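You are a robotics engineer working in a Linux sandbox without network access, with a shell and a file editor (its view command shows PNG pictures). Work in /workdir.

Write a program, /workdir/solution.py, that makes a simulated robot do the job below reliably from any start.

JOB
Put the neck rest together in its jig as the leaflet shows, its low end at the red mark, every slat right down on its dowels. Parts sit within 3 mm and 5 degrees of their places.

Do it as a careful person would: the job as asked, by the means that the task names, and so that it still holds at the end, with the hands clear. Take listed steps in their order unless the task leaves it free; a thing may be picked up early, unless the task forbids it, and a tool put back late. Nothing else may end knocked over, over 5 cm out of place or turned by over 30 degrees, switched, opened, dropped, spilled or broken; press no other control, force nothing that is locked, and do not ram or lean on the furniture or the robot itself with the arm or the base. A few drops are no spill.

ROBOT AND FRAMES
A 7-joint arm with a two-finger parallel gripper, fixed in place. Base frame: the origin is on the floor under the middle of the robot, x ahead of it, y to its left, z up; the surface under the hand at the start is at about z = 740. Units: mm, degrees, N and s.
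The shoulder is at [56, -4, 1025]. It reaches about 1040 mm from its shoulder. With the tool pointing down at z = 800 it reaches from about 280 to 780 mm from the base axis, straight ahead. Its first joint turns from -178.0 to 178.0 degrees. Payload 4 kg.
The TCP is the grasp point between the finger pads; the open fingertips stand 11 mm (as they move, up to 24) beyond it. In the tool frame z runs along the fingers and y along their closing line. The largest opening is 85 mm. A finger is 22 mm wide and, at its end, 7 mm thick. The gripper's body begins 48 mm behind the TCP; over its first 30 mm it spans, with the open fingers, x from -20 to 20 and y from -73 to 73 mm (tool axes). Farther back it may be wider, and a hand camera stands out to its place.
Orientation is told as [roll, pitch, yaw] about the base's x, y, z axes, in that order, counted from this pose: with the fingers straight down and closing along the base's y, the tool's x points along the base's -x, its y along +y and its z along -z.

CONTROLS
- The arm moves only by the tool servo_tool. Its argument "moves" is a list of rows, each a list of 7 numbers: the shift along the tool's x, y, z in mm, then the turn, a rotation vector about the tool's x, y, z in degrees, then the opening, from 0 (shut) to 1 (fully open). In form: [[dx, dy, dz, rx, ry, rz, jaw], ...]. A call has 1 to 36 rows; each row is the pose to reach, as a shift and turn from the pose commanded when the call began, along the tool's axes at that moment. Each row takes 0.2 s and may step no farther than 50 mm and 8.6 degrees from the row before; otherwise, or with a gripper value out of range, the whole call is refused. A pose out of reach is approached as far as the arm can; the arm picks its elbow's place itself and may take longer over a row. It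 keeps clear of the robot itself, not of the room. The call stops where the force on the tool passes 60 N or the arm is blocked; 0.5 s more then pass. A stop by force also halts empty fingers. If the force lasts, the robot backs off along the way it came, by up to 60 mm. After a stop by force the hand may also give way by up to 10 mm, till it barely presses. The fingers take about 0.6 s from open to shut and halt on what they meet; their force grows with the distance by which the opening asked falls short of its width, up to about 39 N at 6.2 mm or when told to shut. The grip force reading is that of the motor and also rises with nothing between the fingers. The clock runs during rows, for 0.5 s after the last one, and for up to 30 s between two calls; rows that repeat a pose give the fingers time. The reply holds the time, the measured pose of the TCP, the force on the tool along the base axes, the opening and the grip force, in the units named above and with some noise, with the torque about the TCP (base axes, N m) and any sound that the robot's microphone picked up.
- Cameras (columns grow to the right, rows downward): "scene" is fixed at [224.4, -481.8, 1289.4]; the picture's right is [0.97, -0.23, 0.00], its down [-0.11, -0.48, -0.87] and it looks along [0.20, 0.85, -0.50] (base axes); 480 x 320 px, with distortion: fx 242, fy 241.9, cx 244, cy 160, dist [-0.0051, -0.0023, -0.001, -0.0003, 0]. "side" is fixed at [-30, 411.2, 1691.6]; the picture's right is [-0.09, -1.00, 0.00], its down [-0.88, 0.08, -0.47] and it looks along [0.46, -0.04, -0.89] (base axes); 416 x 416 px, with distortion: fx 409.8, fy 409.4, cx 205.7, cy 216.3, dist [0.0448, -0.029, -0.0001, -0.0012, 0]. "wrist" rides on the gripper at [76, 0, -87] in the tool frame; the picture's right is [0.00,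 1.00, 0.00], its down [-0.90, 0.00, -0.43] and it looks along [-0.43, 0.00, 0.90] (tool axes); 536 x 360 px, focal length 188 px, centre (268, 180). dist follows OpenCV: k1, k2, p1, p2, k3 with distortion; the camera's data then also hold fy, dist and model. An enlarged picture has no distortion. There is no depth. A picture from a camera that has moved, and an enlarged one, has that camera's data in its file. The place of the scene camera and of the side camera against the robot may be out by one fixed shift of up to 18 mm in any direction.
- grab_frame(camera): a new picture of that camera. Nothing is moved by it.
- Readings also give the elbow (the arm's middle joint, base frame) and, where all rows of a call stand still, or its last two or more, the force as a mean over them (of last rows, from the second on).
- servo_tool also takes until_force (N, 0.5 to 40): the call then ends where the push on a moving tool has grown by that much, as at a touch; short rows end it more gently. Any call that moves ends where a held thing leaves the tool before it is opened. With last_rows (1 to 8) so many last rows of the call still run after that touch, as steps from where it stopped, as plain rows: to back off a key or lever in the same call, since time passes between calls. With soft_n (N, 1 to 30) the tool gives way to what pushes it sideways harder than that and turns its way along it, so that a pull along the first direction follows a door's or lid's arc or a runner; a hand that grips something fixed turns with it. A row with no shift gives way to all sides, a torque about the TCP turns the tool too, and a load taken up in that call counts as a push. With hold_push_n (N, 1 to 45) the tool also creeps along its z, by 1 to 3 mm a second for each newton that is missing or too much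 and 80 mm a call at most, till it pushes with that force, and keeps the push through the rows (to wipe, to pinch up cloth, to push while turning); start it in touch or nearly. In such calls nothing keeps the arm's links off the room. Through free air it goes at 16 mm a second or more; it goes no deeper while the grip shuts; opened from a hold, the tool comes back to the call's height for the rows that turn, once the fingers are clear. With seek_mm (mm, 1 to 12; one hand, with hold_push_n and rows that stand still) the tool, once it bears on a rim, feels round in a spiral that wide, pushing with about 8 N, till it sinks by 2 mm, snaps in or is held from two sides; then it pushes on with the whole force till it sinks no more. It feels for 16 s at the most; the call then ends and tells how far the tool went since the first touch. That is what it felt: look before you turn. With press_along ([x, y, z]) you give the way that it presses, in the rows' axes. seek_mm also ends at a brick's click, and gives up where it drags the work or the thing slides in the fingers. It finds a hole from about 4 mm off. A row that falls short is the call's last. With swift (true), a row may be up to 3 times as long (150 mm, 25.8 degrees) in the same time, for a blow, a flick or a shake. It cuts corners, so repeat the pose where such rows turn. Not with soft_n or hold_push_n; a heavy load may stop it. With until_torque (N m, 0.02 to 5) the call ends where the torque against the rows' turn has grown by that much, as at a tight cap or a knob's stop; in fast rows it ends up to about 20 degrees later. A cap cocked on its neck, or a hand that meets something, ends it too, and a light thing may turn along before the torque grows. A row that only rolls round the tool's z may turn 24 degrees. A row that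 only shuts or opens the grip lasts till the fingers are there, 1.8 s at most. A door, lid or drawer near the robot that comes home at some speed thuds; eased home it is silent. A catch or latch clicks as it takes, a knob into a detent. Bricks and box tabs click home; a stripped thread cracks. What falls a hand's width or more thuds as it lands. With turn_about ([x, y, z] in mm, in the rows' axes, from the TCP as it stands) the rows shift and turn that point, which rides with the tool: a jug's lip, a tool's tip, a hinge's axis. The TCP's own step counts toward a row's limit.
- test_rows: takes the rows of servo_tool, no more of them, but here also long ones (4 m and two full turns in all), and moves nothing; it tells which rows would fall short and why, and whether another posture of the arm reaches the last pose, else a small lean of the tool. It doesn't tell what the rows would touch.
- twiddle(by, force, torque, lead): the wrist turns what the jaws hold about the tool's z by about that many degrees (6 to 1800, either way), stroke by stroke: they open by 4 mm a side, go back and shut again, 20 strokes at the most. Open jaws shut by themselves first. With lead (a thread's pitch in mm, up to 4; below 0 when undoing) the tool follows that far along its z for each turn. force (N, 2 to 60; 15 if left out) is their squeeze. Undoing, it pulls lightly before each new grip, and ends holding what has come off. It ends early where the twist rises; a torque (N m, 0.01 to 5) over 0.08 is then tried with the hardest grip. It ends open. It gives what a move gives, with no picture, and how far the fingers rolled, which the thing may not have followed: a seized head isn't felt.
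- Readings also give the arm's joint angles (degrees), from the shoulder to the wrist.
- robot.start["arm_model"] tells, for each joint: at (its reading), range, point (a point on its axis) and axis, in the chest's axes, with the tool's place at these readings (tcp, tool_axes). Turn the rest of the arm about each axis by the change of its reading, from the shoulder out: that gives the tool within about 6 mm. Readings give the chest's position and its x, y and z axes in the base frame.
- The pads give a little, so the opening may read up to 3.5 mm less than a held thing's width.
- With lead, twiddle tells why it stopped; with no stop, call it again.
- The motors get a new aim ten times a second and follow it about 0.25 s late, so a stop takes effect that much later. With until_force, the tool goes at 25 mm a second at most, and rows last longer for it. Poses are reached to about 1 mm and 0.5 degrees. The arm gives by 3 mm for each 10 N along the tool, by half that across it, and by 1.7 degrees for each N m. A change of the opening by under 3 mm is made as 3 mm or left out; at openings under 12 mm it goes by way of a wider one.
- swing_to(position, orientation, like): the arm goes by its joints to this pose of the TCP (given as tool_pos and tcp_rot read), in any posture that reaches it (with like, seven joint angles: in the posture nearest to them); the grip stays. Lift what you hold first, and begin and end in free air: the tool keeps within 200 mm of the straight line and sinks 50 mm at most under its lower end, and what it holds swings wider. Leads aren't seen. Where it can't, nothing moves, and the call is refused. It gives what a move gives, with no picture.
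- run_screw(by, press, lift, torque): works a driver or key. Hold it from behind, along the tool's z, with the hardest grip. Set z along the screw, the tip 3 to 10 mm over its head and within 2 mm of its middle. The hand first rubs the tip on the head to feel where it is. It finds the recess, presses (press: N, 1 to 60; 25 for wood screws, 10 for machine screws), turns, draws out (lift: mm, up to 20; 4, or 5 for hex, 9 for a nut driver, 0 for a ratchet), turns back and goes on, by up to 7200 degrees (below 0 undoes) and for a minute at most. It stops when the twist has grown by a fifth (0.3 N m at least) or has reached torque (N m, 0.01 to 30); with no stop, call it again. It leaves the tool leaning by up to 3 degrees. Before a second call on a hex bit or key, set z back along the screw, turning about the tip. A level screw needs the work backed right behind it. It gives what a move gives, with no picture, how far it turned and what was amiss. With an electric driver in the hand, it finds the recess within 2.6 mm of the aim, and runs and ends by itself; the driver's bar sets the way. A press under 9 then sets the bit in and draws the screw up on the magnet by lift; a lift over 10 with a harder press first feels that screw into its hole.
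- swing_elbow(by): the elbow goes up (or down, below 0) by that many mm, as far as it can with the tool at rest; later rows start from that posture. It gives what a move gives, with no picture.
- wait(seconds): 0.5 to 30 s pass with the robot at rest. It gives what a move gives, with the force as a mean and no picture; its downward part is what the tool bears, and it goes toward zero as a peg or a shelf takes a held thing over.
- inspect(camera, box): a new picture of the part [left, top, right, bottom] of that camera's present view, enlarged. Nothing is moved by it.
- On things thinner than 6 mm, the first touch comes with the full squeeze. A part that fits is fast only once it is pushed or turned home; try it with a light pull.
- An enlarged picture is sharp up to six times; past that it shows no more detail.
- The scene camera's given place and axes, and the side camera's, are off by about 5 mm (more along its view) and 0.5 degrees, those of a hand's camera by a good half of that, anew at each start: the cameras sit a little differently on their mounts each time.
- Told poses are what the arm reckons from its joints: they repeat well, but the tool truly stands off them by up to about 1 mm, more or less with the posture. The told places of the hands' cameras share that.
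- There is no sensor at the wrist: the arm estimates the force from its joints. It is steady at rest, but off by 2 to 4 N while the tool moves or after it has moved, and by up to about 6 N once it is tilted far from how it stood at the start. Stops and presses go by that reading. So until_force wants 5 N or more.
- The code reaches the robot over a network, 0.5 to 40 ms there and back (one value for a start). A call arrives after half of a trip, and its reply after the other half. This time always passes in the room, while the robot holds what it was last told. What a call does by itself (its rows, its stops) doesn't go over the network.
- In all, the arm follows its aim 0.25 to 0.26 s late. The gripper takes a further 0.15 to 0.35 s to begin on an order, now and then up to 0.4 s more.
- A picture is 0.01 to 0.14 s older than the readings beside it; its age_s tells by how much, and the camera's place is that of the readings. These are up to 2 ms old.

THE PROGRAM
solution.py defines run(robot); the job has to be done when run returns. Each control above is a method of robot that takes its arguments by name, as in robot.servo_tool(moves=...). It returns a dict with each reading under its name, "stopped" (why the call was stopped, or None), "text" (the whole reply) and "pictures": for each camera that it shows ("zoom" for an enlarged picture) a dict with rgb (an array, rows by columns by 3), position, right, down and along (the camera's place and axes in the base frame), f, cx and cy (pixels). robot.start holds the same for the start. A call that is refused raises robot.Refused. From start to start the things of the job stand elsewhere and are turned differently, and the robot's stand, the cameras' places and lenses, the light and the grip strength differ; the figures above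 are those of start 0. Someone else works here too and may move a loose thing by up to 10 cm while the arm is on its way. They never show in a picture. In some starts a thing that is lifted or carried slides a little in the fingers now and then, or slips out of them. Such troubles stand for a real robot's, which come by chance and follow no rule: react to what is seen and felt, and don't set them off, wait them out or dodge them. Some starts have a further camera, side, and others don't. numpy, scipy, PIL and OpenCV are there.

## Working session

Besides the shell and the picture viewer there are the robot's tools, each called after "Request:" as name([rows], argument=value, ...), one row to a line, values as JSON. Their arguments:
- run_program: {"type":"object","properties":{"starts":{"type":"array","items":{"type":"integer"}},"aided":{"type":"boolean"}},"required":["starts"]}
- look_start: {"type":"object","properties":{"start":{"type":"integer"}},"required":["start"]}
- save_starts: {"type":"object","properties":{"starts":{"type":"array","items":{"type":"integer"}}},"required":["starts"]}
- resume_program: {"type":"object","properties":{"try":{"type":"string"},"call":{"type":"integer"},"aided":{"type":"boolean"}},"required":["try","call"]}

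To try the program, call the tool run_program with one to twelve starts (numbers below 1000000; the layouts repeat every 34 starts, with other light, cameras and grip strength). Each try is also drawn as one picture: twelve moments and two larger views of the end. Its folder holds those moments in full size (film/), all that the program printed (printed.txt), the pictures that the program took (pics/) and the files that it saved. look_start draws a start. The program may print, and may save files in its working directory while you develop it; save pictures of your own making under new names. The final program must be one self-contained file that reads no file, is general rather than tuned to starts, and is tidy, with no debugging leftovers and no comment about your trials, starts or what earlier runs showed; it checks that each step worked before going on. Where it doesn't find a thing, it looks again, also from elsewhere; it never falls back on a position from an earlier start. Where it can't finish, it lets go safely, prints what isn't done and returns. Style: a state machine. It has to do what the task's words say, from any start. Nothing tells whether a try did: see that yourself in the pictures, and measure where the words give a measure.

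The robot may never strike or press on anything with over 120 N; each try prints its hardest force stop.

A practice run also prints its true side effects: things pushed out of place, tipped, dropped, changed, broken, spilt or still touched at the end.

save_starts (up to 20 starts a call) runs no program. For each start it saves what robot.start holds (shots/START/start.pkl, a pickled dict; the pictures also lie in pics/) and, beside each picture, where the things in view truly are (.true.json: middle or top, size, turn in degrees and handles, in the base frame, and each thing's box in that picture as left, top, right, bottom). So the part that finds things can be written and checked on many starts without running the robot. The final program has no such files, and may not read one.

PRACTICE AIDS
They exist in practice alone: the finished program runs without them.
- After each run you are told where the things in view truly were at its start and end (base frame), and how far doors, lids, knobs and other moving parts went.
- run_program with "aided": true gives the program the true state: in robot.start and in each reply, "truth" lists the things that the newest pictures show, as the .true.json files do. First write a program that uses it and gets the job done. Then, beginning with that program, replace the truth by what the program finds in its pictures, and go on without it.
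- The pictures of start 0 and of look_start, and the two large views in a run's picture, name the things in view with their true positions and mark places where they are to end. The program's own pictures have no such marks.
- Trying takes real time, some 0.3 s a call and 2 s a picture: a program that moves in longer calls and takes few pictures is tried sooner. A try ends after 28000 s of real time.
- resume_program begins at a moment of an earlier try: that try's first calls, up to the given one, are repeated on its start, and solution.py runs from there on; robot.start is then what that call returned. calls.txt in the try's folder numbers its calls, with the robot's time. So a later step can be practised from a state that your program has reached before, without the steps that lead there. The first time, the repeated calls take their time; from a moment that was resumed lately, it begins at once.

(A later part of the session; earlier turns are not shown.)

```bash
cd /workdir && cat src/a_head.py src/b_geom.py src/c_view.py
```

```text
"""Assemble the neck rest in its jig: two stretchers, two cheeks, seven slats.

Everything is found with the hand's camera, whose mounting is first calibrated on the jig.
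Poses are 4 x 4 matrices in the base frame (mm). A part's frame has x along its length
(a cheek's points to its high end), z up, and its origin in the middle of its underside.
"""
from dataclasses import dataclass, replace
from functools import cache
from itertools import product

import cv2
import numpy as np
from scipy.spatial.transform import Rotation

# ----------------------------------------------------------------------------- poses

X, Y, Z = np.eye(3)
TOOL_DOWN = np.diag([-1.0, 1.0, -1.0])


def pose(position=(0, 0, 0), rotation=np.eye(3)):
    matrix = np.eye(4)
    matrix[:3, :3], matrix[:3, 3] = rotation, position
    return matrix


def turn(vector):
    return Rotation.from_rotvec(vector, degrees=True).as_matrix()


def turn_vector(rotation):
    return Rotation.from_matrix(rotation[:3, :3]).as_rotvec(degrees=True)


def level_pose(x, y, z, yaw):
    return pose((x, y, z), turn(Z * yaw))


def roll(angle):
    return pose(rotation=turn(X * angle))


def nudge(delta):
    """The pose for a shift (mm) and a rotation vector (degrees)."""
    return pose(delta[:3], turn(delta[3:]))


def shifted(matrix, shift):
    return pose(matrix[:3, 3] + shift, matrix[:3, :3])


def inverse(matrix):
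    return pose(-matrix[:3, 3] @ matrix[:3, :3], matrix[:3, :3].T)


def apply(matrix, points):
    return np.asarray(points, float) @ matrix[:3, :3].T + matrix[:3, 3]


def offset(reference, matrix):
    """Shift and rotation vector that lead from one pose to another, in the first one's axes."""
    relative = inverse(reference) @ matrix
    return np.r_[relative[:3, 3], turn_vector(relative)]


def blend(start, end, share):
    return start @ nudge(offset(start, end) * share)


def wrap(angle):
    return (angle + 180) % 360 - 180


def bearing(vector):
    return np.degrees(np.arctan2(vector[1], vector[0]))


def norm(vectors):
    return np.linalg.norm(vectors, axis=-1)


def unit(vectors):
    vectors = np.asarray(vectors, float)
    return vectors / np.maximum(norm(vectors), 1e-9)[..., None]


def hand_axes(yaw, lean):
    """Fingers down, camera towards yaw, and the wrist leaning away from the camera's side."""
    return turn(Z * (yaw + 180)) @ TOOL_DOWN @ turn(Y * lean)


def lattice(xs, ys, zs):
    return np.array(list(product(xs, ys, zs)), float)


def box_distance(gaps):
    """The distance from a box (below 0 inside it), from the gaps to its sides along each axis."""
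    return norm(np.maximum(gaps, 0)) + np.minimum(gaps.max(-1), 0)


# ----------------------------------------------------------------------------- the kit

PLATE = (104.0, 139.0, 12.0)       # the jig's half depth, half width and thickness
BLOCK_HEIGHT = 10.0
SLOT_X, NOTCH_Y = 70.0, 100.0      # where stretchers and cheeks sit in the jig
FACET, FACET_SLOPES = 40.0, np.array([4.0, 10.0, 16.0, 22.0, 22.0, 12.0, 0.0])
DOWEL_RADIUS, DOWEL_LENGTH = 4.0, 15.0
SLAT_COLOURS = ("pale", "dark", "pale", "pale", "pale", "dark", "pale")   # from the low end

CHEEK_X = np.r_[0, np.cumsum(FACET * np.cos(np.radians(FACET_SLOPES)))]
CHEEK_X -= CHEEK_X[-1] / 2
CHEEK_Z = 32.0 + np.r_[0, np.cumsum(FACET * np.sin(np.radians(FACET_SLOPES)))]
DOWELS = [pose((x, 0, z), turn(-Y * slope)) for x, z, slope in
          zip((CHEEK_X[1:] + CHEEK_X[:-1]) / 2, (CHEEK_Z[1:] + CHEEK_Z[:-1]) / 2, FACET_SLOPES)]

SHARP, ROUNDED, INNER = 0, 1, 2    # an edge shows always, only as outline, or only with both faces


class Outline:
    """Points on a thing's edges, each with its tangent and the normals of its two faces."""

    def __init__(self):
        self.samples = np.zeros((0, 13))

    def add(self, point, tangent, first, second, sort):
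        self.samples = np.vstack([self.samples, np.r_[point, unit(tangent), unit(first), unit(second), sort]])

    def line(self, start, end, first, second, sort=SHARP, spacing=6.0):
        start, end = np.array(start, float), np.array(end, float)
        count = round(norm(end - start) / spacing)
        for share in (np.arange(count) + 0.75) / (count + 0.5):
            self.add(start + share * (end - start), end - start, first, second, sort)

    def ring(self, frame, radius, height, first, second, sort=SHARP, count=12):
        """A circle about a frame's z; its faces' normals are given as (outward, upward)."""
        axis = frame[:3, 2]
        for angle in np.arange(count) * 360 / count:
            out = frame[:3, :3] @ turn(Z * angle) @ X
            self.add(frame[:3, 3] + radius * out + height * axis, np.cross(axis, out),
                     first[0] * out + first[1] * axis, second[0] * out + second[1] * axis, sort)

    def facing(self, eye):
        """Points and tangents of the edges that face an eye at this place."""
        sight = eye - self.samples[:, :3]
        first = (sight * self.samples[:, 6:9]).sum(1) > 0
        second = (sight * self.samples[:, 9:12]).sum(1) > 0
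        shown = np.choose(self.samples[:, 12].astype(int), [first | second, first ^ second, first & second])
        return self.samples[shown, :3], self.samples[shown, 3:6]

    def contains(self, points, margin=0.0):
        return np.zeros(points.shape[:-1], bool)


class Board(Outline):
    """A wooden part: a side profile (x, z, anticlockwise) of even thickness."""

    def __init__(self, profile, thickness, chamfer, grip_x=0.0):
        super().__init__()
        self.profile = np.array(profile, float)
        self.half_length, self.height = self.profile.max(0)
        self.thickness, self.grip_x, self.dowels = thickness, grip_x, []
        corners = np.insert(self.profile, 1, 0, axis=1)
        runs = unit(np.roll(corners, -1, 0) - corners)
        normals = np.cross(Y, runs)
        half = Y * thickness / 2
        for k, (start, end) in enumerate(zip(corners, np.roll(corners, -1, 0))):
            for side in (-1, 1):
                if normals[k, 2] > 0.5:
                    bevel, sunk, inset = normals[k] + side * Y, -chamfer * normals[k], -chamfer * side * Y
                    self.line(start + side * half + sunk, end + side * half + sunk, side * Y, bevel)
                    self.line(start + side * half + inset, end + side * half + inset, bevel, normals[k], ROUNDED)
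                else:
                    spacing = 3.0 if norm(end - start) < 30 and abs(normals[k, 0]) > 0.9 else 6.0
                    self.line(start + side * half, end + side * half, side * Y, normals[k], spacing=spacing)
            if runs[k] @ runs[k - 1] < 0.8:
                sort = INNER if runs[k] @ normals[k - 1] > 0 else SHARP
                self.line(start - half, start + half, normals[k - 1], normals[k], sort, spacing=2.5)
        upper = np.flatnonzero(normals[:, 2] > 0.5)[::-1]
        lower = np.flatnonzero(normals[:, 2] < -0.5)
        self.top_line = np.array([self.profile[(k + i) % len(corners)] for k in upper for i in (1, 0)]).T
        self.foot_line = np.array([self.profile[(k + i) % len(corners)] for k in lower for i in (0, 1)]).T
        self.points = np.vstack([lattice([x], (-thickness / 2, 0, thickness / 2),
                                         np.linspace(self.foot(x), self.top(x), max(int(self.top(x) / 16) + 2, 3)))
                                 for x in np.linspace(-self.half_length, self.half_length, 25)])

    def top(self, x):
        return np.interp(x, *self.top_line)

    def foot(self, x):
        return np.interp(x, *self.foot_line)

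    def drill(self, x):
        frame = pose((x, 0, self.height))
        self.ring(frame, 4.3, -1.2, (-1, 1), (-1, 0), count=16)
        self.ring(frame, 5.5, 0.0, (0, 1), (-1, 1), ROUNDED, count=16)

    def add_dowel(self, frame):
        self.dowels.append(frame)
        self.points = np.vstack([self.points, apply(frame, lattice((-3, 3), (-3, 3), (DOWEL_LENGTH,)))])
        self.height = max(self.height, apply(frame, Z * DOWEL_LENGTH)[2])
        self.ring(frame, DOWEL_RADIUS, 0.0, (0, 1), (1, 0), INNER)
        self.ring(frame, DOWEL_RADIUS, DOWEL_LENGTH - 1.4, (1, 0), (1, 1))
        self.ring(frame, DOWEL_RADIUS - 1.4, DOWEL_LENGTH, (1, 1), (0, 1), ROUNDED)
        for angle in range(0, 360, 20):
            out, before, after = (frame[:3, :3] @ turn(Z * (angle + a)) @ X for a in (0, -10, 10))
            foot = frame[:3, 3] + DOWEL_RADIUS * out
            self.line(foot, foot + frame[:3, 2] * (DOWEL_LENGTH - 1.4), before, after, ROUNDED, spacing=4)

    def distance(self, points):
        """Roughly how far points (in the part's frame) lie from the wood; below 0 inside it."""
        x, y, z = np.moveaxis(points, -1, 0)
        gaps = np.stack([abs(x) - self.half_length, abs(y) - self.thickness / 2,
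                         np.maximum(z - self.top(x), self.foot(x) - z)], -1)
        nearest = box_distance(gaps)
        for frame in self.dowels:
            local = apply(inverse(frame), points)
            nearest = np.minimum(nearest, np.maximum(norm(local[..., :2]) - DOWEL_RADIUS,
                                                     abs(local[..., 2] - DOWEL_LENGTH / 2) - DOWEL_LENGTH / 2))
        return nearest

    def contains(self, points, margin=0.0):
        return self.distance(points) < margin


def make_stretcher():
    notch = [(12, 28), (10.5, 26.5), (10.5, 14), (-10.5, 14), (-10.5, 26.5), (-12, 28)]
    notches = [(x + dx, z) for x in (NOTCH_Y, -NOTCH_Y) for dx, z in notch]
    return Board([(-125, 0), (125, 0), (125, 28), *notches, (-125, 28)], 16.0, 0.8)


def make_cheek():
    notches = [(x + dx, z) for x in (-SLOT_X, SLOT_X) for dx, z in ((-8.5, 0), (-8.5, 14), (8.5, 14), (8.5, 0))]
    cheek = Board([(CHEEK_X[0], 0), *notches, (CHEEK_X[-1], 0), *zip(CHEEK_X[::-1], CHEEK_Z[::-1])],
                  20.0, 0.5, grip_x=25.0)
    for frame in DOWELS:
        cheek.add_dowel(frame)
    return cheek


def make_slat():
    slat = Board([(-140, 0), (140, 0), (140, 15), (-140, 15)], 29.0, 1.2)
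    for x in (-NOTCH_Y, NOTCH_Y):
        slat.drill(x)
    return slat


class Jig(Outline):
    """The plate's rim, its screws and the red mark; the origin is the middle of its top."""

    def __init__(self):
        super().__init__()
        depth, width, thickness = PLATE
        for a, b in product((-1, 1), (-1, 1)):
            self.ring(pose((96.0 * a, 131.0 * b, 0)), 4.0, 0.4, Z[1:], Z[1:], count=16)
        for side, (z, face) in product((-1, 1), ((0, Z), (-thickness, -Z))):
            self.line((side * depth, -width, z), (side * depth, width, z), face, side * X, ROUNDED, spacing=12)
            self.line((-48, side * width, z), (48, side * width, z), face, side * Y, ROUNDED, spacing=8)
        self.line((-85, -35, 0.2), (-85, 35, 0.2), Z, Z)
        for side in (-1, 1):
            self.line((-103, 35 * side, 0.2), (-85, 35 * side, 0.2), Z, Z, spacing=3)
        self.points = lattice(np.linspace(-depth, depth, 15), np.linspace(-width, width, 19), (BLOCK_HEIGHT,))

    def distance(self, points):
        """How far points lie from the plate, its guide blocks and its end stops."""
        folded = np.concatenate([abs(points[..., :2]), points[..., 2:]], -1)
        boxes = [((0, 0, -PLATE[2]), PLATE), ((SLOT_X, 131.5, 0), (15, 6, BLOCK_HEIGHT))]
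        boxes += [((SLOT_X + side, 60, 0), (6, 15, BLOCK_HEIGHT)) for side in (-14.5, 14.5)]
        return np.min([box_distance(abs(folded - middle) - half) for middle, half in boxes], 0)


def at_leaflet(jig, points):
    """Which points lie in the room behind the jig that is left to the leaflet."""
    x, y, z = np.moveaxis(apply(inverse(jig), points), -1, 0)
    return (x > 155 + 0.36 * (z + PLATE[2])) & (abs(y) < 340) & (z < 270)


STRETCHER, CHEEK, SLAT, JIG = make_stretcher(), make_cheek(), make_slat(), Jig()
SHAPES = {"stretcher": STRETCHER, "cheek": CHEEK, "pale": SLAT, "dark": SLAT, "jig": JIG}


@dataclass(eq=False)
class Part:
    kind: str
    pose: np.ndarray

    @property
    def shape(self):
        return SHAPES[self.kind]

    @property
    def points(self):
        return apply(self.pose, self.shape.points)

    @property
    def middle(self):
        return self.points.mean(0)

    def distance(self, points):
        return self.shape.distance(apply(inverse(self.pose), points))


# ----------------------------------------------------------------------------- the hand

MAX_OPENING = 85.0
WRIST_LENGTH = 309.5               # from the wrist's centre to the TCP
CAMERA_IN_TOOL = pose((76.3, 0, -87), np.array([[0, 1, 0], [-0.9026, 0, -0.4305], [-0.4305, 0, 0.9026]]).T)


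def fingertip_depth(opening):
    return np.interp(opening, (0, 17, 29, 45, 65, 85), (24.3, 24.1, 23.5, 21.8, 17.8, 11.0))


def hand_blocks(opening):
    """Corners of blocks (tool frame) that enclose the fingers and their links, then the body."""
    gap, tip = opening / 2, fingertip_depth(opening)
    blocks = []
    for side in (-1, 1):
        blocks += [lattice((-11, 11), (side * gap, side * (gap + 7.5)), (tip - 38, tip)),
                   lattice((-7, 7), (side * gap, side * (gap + 13.5)), (tip - 43, tip - 6)),
                   np.array([(x, side * y, z) for x in (-17, 17) for y, z in
                             ((gap, tip - 42), (gap + 31, tip - 46), (7, -78), (70, -70))])]
    return blocks + [lattice((-20, 20), (-42, 42), (-90, -49))]


@cache
def hand_points(opening):
    """Points all over the hand, its camera and the wrist (tool frame), for checks of clearance."""
    points = []
    for block in hand_blocks(opening) + [lattice((62, 98), (-22, 22), (-118, -82)),
                                         lattice((-57, 57), (-20, 20), (-122, -84)),
                                         lattice((-38, 38), (-38, 38), (-WRIST_LENGTH, -122))]:
        shares = lattice(*(np.linspace(0, 1, 2 + int(norm(block[k] - block[0]) / 21)) for k in (4, 2, 1)))
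        weights = (1 - abs(shares[:, None] - lattice((0, 1), (0, 1), (0, 1)))).prod(2)
        points.append(weights[(shares % 1 == 0).any(1)] @ block)
    return np.vstack(points)


def way_out(tool):
    """The steepest way up that keeps the fingers parallel to the faces between them."""
    return unit(Z - tool[:3, 1] * tool[2, 1])
# ----------------------------------------------------------------------------- pictures

class View:
    """A picture and its camera; mount corrects the told place of the hand's camera."""

    def __init__(self, picture, mount=np.eye(4), opening=None):
        self.told = pose(picture["position"], np.column_stack([picture[k] for k in ("right", "down", "along")]))
        self.mount = mount
        self.focal = picture["f"]
        self.centre = np.array([picture["cx"], picture["cy"]]) - 0.5
        self.levels = picture["rgb"].astype(np.float32) + 20
        self.colour = np.log(self.levels)
        self.open = np.ones(self.colour.shape[:2], np.uint8)
        if opening is not None:
            for block in hand_blocks(opening):
                pixels = self.project(apply(self.tool, block))
                cv2.fillConvexPoly(self.open, cv2.convexHull(np.round(pixels).astype(np.int32)), 0)
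            self.open = cv2.erode(self.open, np.ones((2 * round(self.focal / 60) + 1,) * 2, np.uint8))
        self.open[:3] = self.open[-3:] = self.open[:, :3] = self.open[:, -3:] = 0

    @property
    def camera(self):
        return self.told @ self.mount

    @property
    def eye(self):
        return self.camera[:3, 3]

    @property
    def tool(self):
        return self.told @ inverse(CAMERA_IN_TOOL)

    def project(self, points):
        local = apply(inverse(self.camera), points)
        return local[..., :2] / np.maximum(local[..., 2:], 1.0) * self.focal + self.centre

    def sample(self, image, pixels, interpolation=cv2.INTER_LINEAR):
        """An image's values at an array of pixel places."""
        grid = np.clip(pixels, -9999, 9999).astype(np.float32).reshape(len(pixels), -1, 2)
        values = cv2.remap(image, grid, None, interpolation, borderMode=cv2.BORDER_REPLICATE)
        return values.reshape(pixels.shape[:-1] + image.shape[2:])

    def shows(self, pixels):
        return self.sample(self.open, pixels, cv2.INTER_NEAREST) > 0


class Edges:
    """The edges of a thing that a view should show, and the contrast found across each."""

    STEP = 0.5           # pixels between samples across an edge
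    FAINT = 0.035        # the least contrast that counts as an edge

    def __init__(self, view, shape, place, reach, others=()):
        eye = apply(inverse(place), view.eye)
        points, tangents = shape.facing(eye)
        rays = points[:, None] + unit(eye - points)[:, None] * np.geomspace(1.5, 110, 14)[:, None]
        hidden = shape.contains(rays, -0.3).any(1)
        for other in others:
            hidden |= (other.distance(apply(place, rays)) < -0.3).any(1)
        pixels = view.project(apply(place, points))
        keep = ~hidden & view.shows(pixels)
        self.view, self.points, self.pixels = view, points[keep], pixels[keep]
        self.count = keep.sum()
        if not self.count:
            return
        along = unit(view.project(apply(place, self.points + 0.1 * tangents[keep])) - self.pixels)
        self.across = along[:, ::-1] * (1, -1)
        self.scale = apply(inverse(view.camera) @ place, self.points)[:, 2] / view.focal    # mm per pixel
        half = int(min(reach / self.scale.min(), 60) / self.STEP) + 6
        steps = np.arange(-half, half + 1) * self.STEP
        grid = (self.pixels[:, None, None] + steps[:, None, None] * self.across[:, None, None]
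                + np.array([-1.0, 0.0, 1.0])[:, None] * along[:, None, None])
        colours = view.sample(view.levels, grid, cv2.INTER_CUBIC).mean(2)
        colours /= colours[:, half - 6:half + 7].mean(1, keepdims=True)
        self.contrast = norm(colours[:, 4:] - colours[:, :-4]) * view.shows(grid[:, 2:-2, 1])
        self.steps = steps[2:-2]

    def nearest(self, reach):
        """For each edge point the offset (mm) of the likeliest edge near it, and a weight."""
        before, middle, after = self.contrast[:, :-2], self.contrast[:, 1:-1], self.contrast[:, 2:]
        spread = np.maximum(reach, 1.2 * self.scale)[:, None]
        merit = (np.sqrt(middle) * ((middle >= before) & (middle > after) & (middle > self.FAINT))
                 * np.maximum(1 - (self.steps[1:-1] * self.scale[:, None] / (1.5 * spread)) ** 2, 0))
        rows, best = np.arange(self.count), merit.argmax(1)
        a, b, c = before[rows, best], middle[rows, best], after[rows, best]
        fine = np.clip(0.5 * (a - c) / np.minimum(a - 2 * b + c, -1e-6), -0.5, 0.5)
        return (self.steps[1:-1][best] + fine * self.STEP) * self.scale, (merit.max(1) > 0) * b / (b + 0.15)

    def motion(self, place):
        """How far (mm) the points would move across their edges if the thing had this pose."""
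        return ((self.view.project(apply(place, self.points)) - self.pixels) * self.across).sum(1) * self.scale


def robust_step(slopes, gaps, weights, reach, spread, so_far):
    """One weighted least-squares step that plays down outliers and heeds a prior spread."""
    prior = 1 / np.maximum(spread, 1e-4) ** 2
    step = np.zeros(len(spread))
    for width in (1.0, 0.6, 0.4, 0.3):
        trust = 4 * weights / (1 + ((gaps - slopes @ step) / (width * reach)) ** 2) ** 2
        step = np.linalg.solve(slopes.T @ (slopes * trust[:, None]) + np.diag(prior),
                               slopes.T @ (trust * gaps) - prior * so_far)
    return step


def fit(shape, place, views, spread, reaches=(3.0, 2.0, 1.2, 0.8), others=()):
    """Move a thing's pose till its edges lie on those in the views.

    spread tells how far the pose may be out: along and about level axes with x along the thing.
    """
    frame = level_pose(*place[:3, 3], bearing(place[:3, 0]))
    tilt, delta = inverse(frame) @ place, np.zeros(6)
    for reach in reaches:
        now = frame @ nudge(delta) @ tilt
        edges = [e for e in (Edges(view, shape, now, 1.5 * reach, others) for view in views) if e.count]
        if not edges:
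            break
        gaps, weights = np.hstack([e.nearest(reach) for e in edges])
        slopes = np.array([np.hstack([e.motion(frame @ nudge(delta + 0.01 * axis) @ tilt) for e in edges])
                           for axis in np.eye(6)]).T / 0.01
        delta += robust_step(slopes, gaps, weights, reach, np.array(spread, float), delta)
    return frame @ nudge(delta) @ tilt


def agreement(shape, place, views, others=()):
    """How well (0 to 1) the views bear out a thing's lengthwise edges, and its crosswise ones."""
    hits, crosswise = [np.zeros(0)], [np.zeros(0, bool)]
    for edges in (Edges(view, shape, place, 3.0, others) for view in views):
        if edges.count:
            gaps, weights = edges.nearest(1.5)
            hits.append(weights * np.exp(-(gaps / np.maximum(0.9, 1.1 * edges.scale)) ** 2))
            crosswise.append(abs(edges.motion(place @ pose(X))) > 0.4)
    hits, crosswise = np.hstack(hits), np.hstack(crosswise)
    return tuple(hits[which].sum() / max(which.sum(), 10) for which in (~crosswise, crosswise))


def calibrate(views, jig, height_spread):
    """Fit the jig's pose and the camera's mounting together, allowing for the arm's error in each view."""
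    mount_spread, arm_spread = (3, 3, 5, 0.25, 0.25, 0.25), (0.5, 0.5, 0.5, 0.08, 0.08, 0.08)
    spread = np.r_[50, 50, height_spread, 0, 0, 20, mount_spread, np.tile(arm_spread, len(views))]
    delta = np.zeros(len(spread))

    def arrange(values):
        for view, own in zip(views, values[12:].reshape(-1, 6)):
            view.mount = nudge(values[6:12] + own)
        return jig @ nudge(values[:6])

    for reach in (10.0, 7.0, 5.0, 3.5, 2.5, 1.8, 1.5, 1.5):
        edges = [e for e in (Edges(view, JIG, arrange(delta), 1.5 * reach) for view in views) if e.count]
        if not edges:
            break
        gaps, weights = np.hstack([e.nearest(reach) for e in edges])
        slopes = np.array([np.hstack([e.motion(arrange(delta + 0.01 * axis)) for e in edges])
                           for axis in np.eye(len(delta))[:12]]).T / 0.01
        owners = np.repeat([views.index(e.view) for e in edges], [e.count for e in edges])
        slopes = np.hstack([slopes] + [slopes[:, 6:] * (owners == k)[:, None] for k in range(len(views))])
        delta += robust_step(slopes, gaps, weights / 4, reach, spread, delta)
    return arrange(delta), nudge(delta[6:12])


def find_jig(view, height):
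    """The jig's rough pose from a red bar at the rim of a green plate, with a score; or None."""
    cell, span = 3.0, 900.0
    xs = np.arange(-span, span, cell)
    grid = np.stack([*np.meshgrid(xs, xs), np.full((len(xs),) * 2, height)], -1)
    pixels = view.project(grid)
    colour, shown = view.sample(view.colour, pixels), view.shows(pixels)
    redness = colour[..., 0] - colour[..., 1]
    count, labels = cv2.connectedComponents(((redness > 0.55) & shown).astype(np.uint8))
    plate = np.array(list(product(np.linspace(-70, 95, 12), np.linspace(-125, 125, 16), [0])))
    rim = np.array([(x, y, 0) for x in (-120, 120) for y in np.linspace(-125, 125, 16)])
    best = None
    for label in range(1, count):
        bar = grid[labels == label]
        if not 600 < len(bar) * cell ** 2 < 2600:
            continue
        for yaw in range(0, 360, 2):
            place = pose(bar.mean(0), turn(Z * yaw)) @ pose(94 * X)
            inner, outer = (view.project(apply(place, points)) for points in (plate, rim))
            if view.shows(inner).mean() > 0.6 and view.shows(outer).mean() > 0.4:
                greens = [(view.sample(view.colour, p) @ (-1, 1, 0))[view.shows(p)] for p in (inner, outer)]
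                score = greens[0].mean() - greens[1].mean() - 0.004 * apply(inverse(place), bar)[:, 0].std()
                if score > 0.1 and (best is None or score > best[1]):
                    best = place, score
    return best
```

```bash
cd /workdir && cat src/d_find.py
```

```text
# ----------------------------------------------------------------------------- finding parts

def ramp(values, low, high):
    return np.clip((values - low) / (high - low), 0, 1)


def wood_maps(view):
    """For each kind of part, how much each pixel looks like its upper face, judged against the bench."""
    colour = cv2.GaussianBlur(view.colour, (0, 0), 0.7)
    light, red, warmth = colour.mean(2), colour[..., 0] - colour[..., 1], colour[..., 0] - colour[..., 2]
    bench = (view.open > 0) & (warmth > min(0.06, np.median(warmth) - 0.01))
    shade, red, warmth = (values - np.median(values[bench]) for values in (light, red, warmth))
    weight = (bench & (warmth > -0.12) & (shade > -0.35)).astype(np.float32) + 1e-3
    nearby = cv2.blur(light * weight, (91, 91)) / cv2.blur(weight, (91, 91))
    brown = ramp(red, 0.02, 0.045) * ramp(red, 0.13, 0.1) * ramp(shade, -0.5, -0.15)
    pale = ramp(light - nearby, 0.0, 0.12) * ramp(red, 0.05, 0.025) * ((warmth > -0.12) | (shade > 0.12))
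    return {"stretcher": brown, "cheek": brown, "pale": pale, "dark": ramp(red, 0.07, 0.1) * ramp(shade, -0.15, -0.3)}


def bright_bars(view):
    """How much each pixel looks like pale wood in any light: a bar that is brighter than both its sides."""
    colour = cv2.GaussianBlur(view.colour, (0, 0), 1.0)
    light, red = cv2.medianBlur(colour.mean(2), 5), colour[..., 0] - colour[..., 1]
    disc = cv2.getStructuringElement(cv2.MORPH_ELLIPSE, (round(view.focal * 0.14),) * 2)
    return (ramp(cv2.morphologyEx(light, cv2.MORPH_TOPHAT, disc), 0.06, 0.2)
            * ramp(red - np.median(red), 0.05, 0.025) * ramp(light - np.median(light), -0.45, -0.25))


def guesses(view, likeness, shape, level, count):
    """The likeliest poses of a part that stands at this level, by the look of its upper face."""
    def face(xs, ys):
        return np.array([(x, y, shape.top(x)) for x in xs for y in ys])

    def looks(points, spots, yaws):
        pixels = view.project(spots[:, None] + points @ turn(Z * yaws[:, None]).transpose(0, 2, 1))
        return (view.sample(likeness, pixels) * view.shows(pixels)).mean(1)

    length, half = shape.half_length, shape.thickness / 2
    xs = np.linspace(4 - length, length - 4, 12)
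    axis = np.arange(-900.0, 900.0, 4.0)
    spots = np.stack([*np.meshgrid(axis, axis), np.full((len(axis),) * 2, level)], -1) + view.eye * (1, 1, 0)
    pixels = view.project(spots + Z * shape.top(0))
    spots = spots[(view.sample(likeness, pixels) > 0.6) & view.shows(pixels)]
    found = [np.zeros((0, 5))]
    for yaw in np.arange(0.0, 360 if shape is CHEEK else 180, 2.0) * (len(spots) > 0):
        yaws = np.array([yaw])
        kept = spots[looks(face(xs[1::3], [0]), spots, yaws) > 0.5] if len(spots) else spots
        if len(kept):
            score = (looks(face(xs, (3 - half, 0, half - 3)), kept, yaws)
                     - 0.5 * looks(face(xs, (-half - 4, half + 4)), kept, yaws)
                     - 0.3 * looks(face((-length - 5, length + 5), (3 - half, 0, half - 3)), kept, yaws)
                     + 0.2 * looks(face((4 - length, length - 4), (3 - half, 0, half - 3)), kept, yaws))
            found.append(np.column_stack([kept, np.full(len(kept), yaw), score])[score > 0.5])
    found, places = np.vstack(found), []
    while len(found) and len(places) < count:
        best = found[found[:, 4].argmax()]
        places.append(level_pose(*best[:4]))
        near = apply(inverse(places[-1]), found[:, :3])
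        turned = abs(wrap(found[:, 3] - best[3]) if shape is CHEEK else wrap(2 * (found[:, 3] - best[3])) / 2)
        found = found[(abs(near[:, 0]) > 60) | (abs(near[:, 1]) > half + 3) | (turned > 12)]
    return places


ON_A_LEVEL = (8, 8, 0, 0, 0, 4)      # how far a guess at a standing part's pose may be out
ANY_WAY = (10, 10, 10, 20, 5, 5)


def face_points(shape):
    return np.array([(x, 0, shape.top(x)) for x in np.linspace(-0.95, 0.95, 20) * shape.half_length])


def in_sight(view, points, others):
    """Which points a view shows, with none of these parts in front of them."""
    rays = points[:, None] + unit(view.eye - points)[:, None] * np.linspace(1.5, 150, 30)[:, None]
    seen = view.shows(view.project(points))
    for other in others:
        seen &= (other.distance(rays) > -0.3).all(1)
    return seen


def find_parts(views, kinds, level, known):
    """Parts of these kinds (as many as are listed, at most) that stand at a level, other than known ones."""
    maps, candidates = [wood_maps(view) for view in views], []
    for kind in set(kinds):
        for view, wood in zip(views, maps):
            for place in guesses(view, wood[kind], SHAPES[kind], level, 4 + kinds.count(kind)):
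                place = fit(SHAPES[kind], place, views, ON_A_LEVEL, (6.0, 4.0, 2.5, 1.8), known)
                candidates.append((np.prod(agreement(SHAPES[kind], place, views, known)), Part(kind, place)))
    found, missing = [], list(kinds)
    for _, part in sorted(candidates, key=lambda c: -c[0]):
        others, face = known + found, apply(part.pose, face_points(part.shape))
        if part.kind not in missing or any(other.distance(part.points).min() < -4 or
                                           other.distance(face - 5 * Z).min() < 2 for other in others):
            continue
        part.pose = fit(part.shape, part.pose, views, ON_A_LEVEL, (4.0, 2.5, 1.8), others)
        face = apply(part.pose, face_points(part.shape))
        wooden = [view.sample(wood[part.kind], view.project(face)) * in_sight(view, face, others)
                  for view, wood in zip(views, maps)]
        lengthwise, crosswise = agreement(part.shape, part.pose, views, others)
        if np.max(wooden, 0).mean() > 0.55 and lengthwise > 0.42 and crosswise > 0.3:
            found.append(part)
            missing.remove(part.kind)
    return found


def refit(shape, place, views, spread, shifts=(np.zeros(3),), others=()):
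    """Fit a part from some shifts of its pose; returns the best pose and how well the views bear it out."""
    fits = [fit(shape, place @ pose(shift), views, spread, (4.0, 2.5, 1.5, 1.0), others) for shift in shifts]
    return max(((f, np.prod(agreement(shape, f, views, others))) for f in fits), key=lambda c: c[1])


# ----------------------------------------------------------------------------- finding a part in any pose

class Silhouettes:
    """Scores poses of a part by how well its outline covers wood of its colour that nothing else explains."""

    def __init__(self, views, maps, shape, known):
        self.views, self.shape, self.jig = views, shape, known[0].pose
        self.inner, self.outer = [], []
        for view, likeness in zip(views, maps):
            explained = np.zeros(view.open.shape, np.float32)
            for points in (part.points for part in known if part.shape is not JIG):
                cv2.fillConvexPoly(explained, cv2.convexHull(np.round(view.project(points)).astype(np.int32)), 1)
            likeness = cv2.GaussianBlur(likeness, (0, 0), 1.0)
            self.inner.append(np.where(view.open, likeness * (1 - 0.6 * explained), 0.3).astype(np.float32))
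            self.outer.append(likeness * (1 - explained) * view.open)

    def covered(self, points):
        return np.prod([view.sample(inner, view.project(points)) for view, inner in zip(self.views, self.inner)], 0)

    def score(self, places):
        shape, total = self.shape, 0
        xs = np.linspace(-0.96, 0.96, 8) * shape.half_length
        heights = shape.top(xs)
        along, sideways, up, origin = (places[:, None, :3, k] for k in range(4))
        middles = origin + xs[:, None] * along + heights[:, None] / 2 * up
        for view, inner, outer in zip(self.views, self.inner, self.outer):
            across = unit(np.cross(along, middles - view.eye))
            half = (abs((across * sideways).sum(-1)) * shape.thickness + abs((across * up).sum(-1)) * heights) / 2
            inside = np.hstack([middles + across * half[..., None] * share for share in (-0.6, 0.6)])
            outside = np.hstack([middles + across * (half[..., None] + 4) * side for side in (-1, 1)]
                                + [middles[:, [0, -1]] + along * np.array([[-gap], [gap]]) for gap in (12, 20)])
            total += view.sample(inner, view.project(inside)).mean(1)
            total -= 0.6 * view.sample(outer, view.project(outside)).mean(1)
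        sunk = middles[..., 2] < self.jig[2, 3] - PLATE[2]
        return total / len(self.views) - (sunk | at_leaflet(self.jig, middles)).mean(1)

    def likeliest(self, near, bench, count):
        """A few different poses round a spot that score well, found by climbing from many random ones."""
        random = np.random.default_rng(0)
        spots = random.uniform((*near[:2] - 170, bench + 5), (*near[:2] + 170, bench + 135), (30000, 3))
        odds = self.covered(spots).astype(float) * ~at_leaflet(self.jig, spots) + 1e-6
        spots = spots[random.choice(len(spots), 20000, p=odds / odds.sum())]
        angles = np.column_stack([random.uniform(-180, 180, (len(spots), 2)), random.normal(0, 12, len(spots))])
        places = np.tile(np.eye(4), (len(spots), 1, 1))
        places[:, :3, :3] = Rotation.from_euler("ZYX", angles[:, [0, 2, 1]], degrees=True).as_matrix()
        centre = pose(Z * self.shape.top(0) / 2)
        places[:, :3, 3] = spots
        places = places[np.argsort(-self.score(places @ inverse(centre)))[:300]]
        for size in np.geomspace(1, 0.15, 14):
            deltas = size * random.normal(0, (25, 5, 5, 35, 3, 3), (len(places), 8, 6))
            deltas *= random.random(deltas.shape) < 0.5
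            deltas[:, 0] = 0
            steps = np.tile(np.eye(4), (len(places), 8, 1, 1))
            steps[..., :3, 3] = deltas[..., :3]
            steps[..., :3, :3] = turn(deltas[..., 3:].reshape(-1, 3)).reshape(-1, 8, 3, 3)
            children = places[:, None] @ steps
            scores = self.score(children.reshape(-1, 4, 4) @ inverse(centre)).reshape(-1, 8)
            places = children[np.arange(len(places)), scores.argmax(1)]
        places, chosen = places[np.argsort(-scores.max(1))], []
        while len(places) and len(chosen) < count:
            chosen.append(places[0] @ inverse(centre))
            ends = np.stack([apply(inverse(places[0]), places[:, :3, 3] + x * places[:, :3, 0]) for x in (-100, 100)])
            places = places[(norm(ends[..., 1:]).max(0) > 10) | (abs(ends[..., 0].mean(0)) > 30)]
        return chosen


def rolled(shape, place, angle):
    """A part's pose after a roll about its long middle line."""
    centre = pose(Z * shape.top(0) / 2)
    return place @ centre @ roll(angle) @ inverse(centre)


def roll_of(place):
    return np.degrees(np.arctan2(place[2, 1], place[2, 2]))


def resting(shape, middle, yaw, angle, level):
    """The pose of a part that is rolled by an angle and rests on a level, under a given middle."""
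    place = pose(rotation=turn(Z * yaw)) @ roll(angle)
    points = apply(place, shape.points)
    return shifted(place, (*(middle - points.mean(0))[:2], level - points[:, 2].min()))


def confirm(views, shape, place, bench, known):
    """A part's exact pose from a near one, made level if it rests on the bench; None if it isn't there."""
    place, quality = refit(shape, place, views, (4, 4, 2, 3, 1, 2), [X * x for x in (0, -9, 9, -18, 18)], known)
    place, quality = refit(shape, place, views, (3, 3, 3, 3, 1, 2), lattice((0,), (0, -3, 3), (0, -3, 3)), known)
    points = apply(place, shape.points)
    flat = resting(shape, points.mean(0), bearing(place[:3, 0]), 90 * round(roll_of(place) / 90), bench)
    if norm(apply(flat, shape.points) - points).max() < 9:
        flat, nearly = refit(shape, flat, views, ON_A_LEVEL, others=known)
        debug("   flat", quality, nearly, norm(apply(flat, shape.points) - points).max())
        place = flat if nearly > 0.7 * quality else place
    lengthwise, crosswise = agreement(shape, place, views, known)
    debug("   confirm", lengthwise, crosswise)
    return place if lengthwise > 0.42 and crosswise > 0.3 else None


def find_astray(views, kind, near, bench, known):
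    """A part that may lie any way up and on anything, round a spot; or None. known begins with the jig."""
    shape, candidates = SHAPES[kind], []

    def possible(place):
        """From 1 down to 0, as a pose sinks into the bench or the jig, floats, or coincides with another part's."""
        points, core = apply(place, shape.points), apply(place, face_points(shape) - 6 * Z)
        sunk = min(points[:, 2].min() - bench, known[0].distance(points).min())
        floating = min(sunk, *(other.distance(points).min() for other in known))
        shared = max((other.distance(core) < 0).mean() for other in known)
        return (ramp(sunk, -7, -3) * ramp(floating, 14, 8) * ramp(shared, 0.5, 0.2)
                * ~at_leaflet(known[0].pose, points.mean(0)))

    def judged(place):
        return np.prod(agreement(shape, place, views, known)) * possible(place), place

    looks = [[wood_maps(view)[kind] for view in views]]
    if kind == "pale":
        looks.append([np.maximum(wood / 2, bright_bars(view)) for view, wood in zip(views, looks[0])])
    for maps in looks:
        for guess, angle in product(Silhouettes(views, maps, shape, known).likeliest(near, bench, 6),
                                    range(0, 180 if shape is SLAT else 360, 30)):
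            candidates.append(judged(fit(shape, rolled(shape, guess, angle), views, ANY_WAY, (7.0, 4.5, 3.0), known)))
    best = sorted(candidates, key=lambda c: -c[0])[:6]
    place = max((judged(fit(shape, place @ pose(X * slide), views, ANY_WAY, (5.0, 3.0, 2.0, 1.3), known))
                 for _, place in best for slide in (0, -9, 9)), key=lambda c: c[0])[1]
    place = confirm(views, shape, rolled(shape, place, 180 * (shape is SLAT and place[2, 2] < 0)), bench, known)
    debug("astray", kind, *([] if place is None else [place[:3, 3], bearing(place[:3, 0]), roll_of(place), "possible", possible(place)]), np.array([c[0] for c in best]))
    return Part(kind, place) if place is not None and possible(place) > 0.7 else None
```

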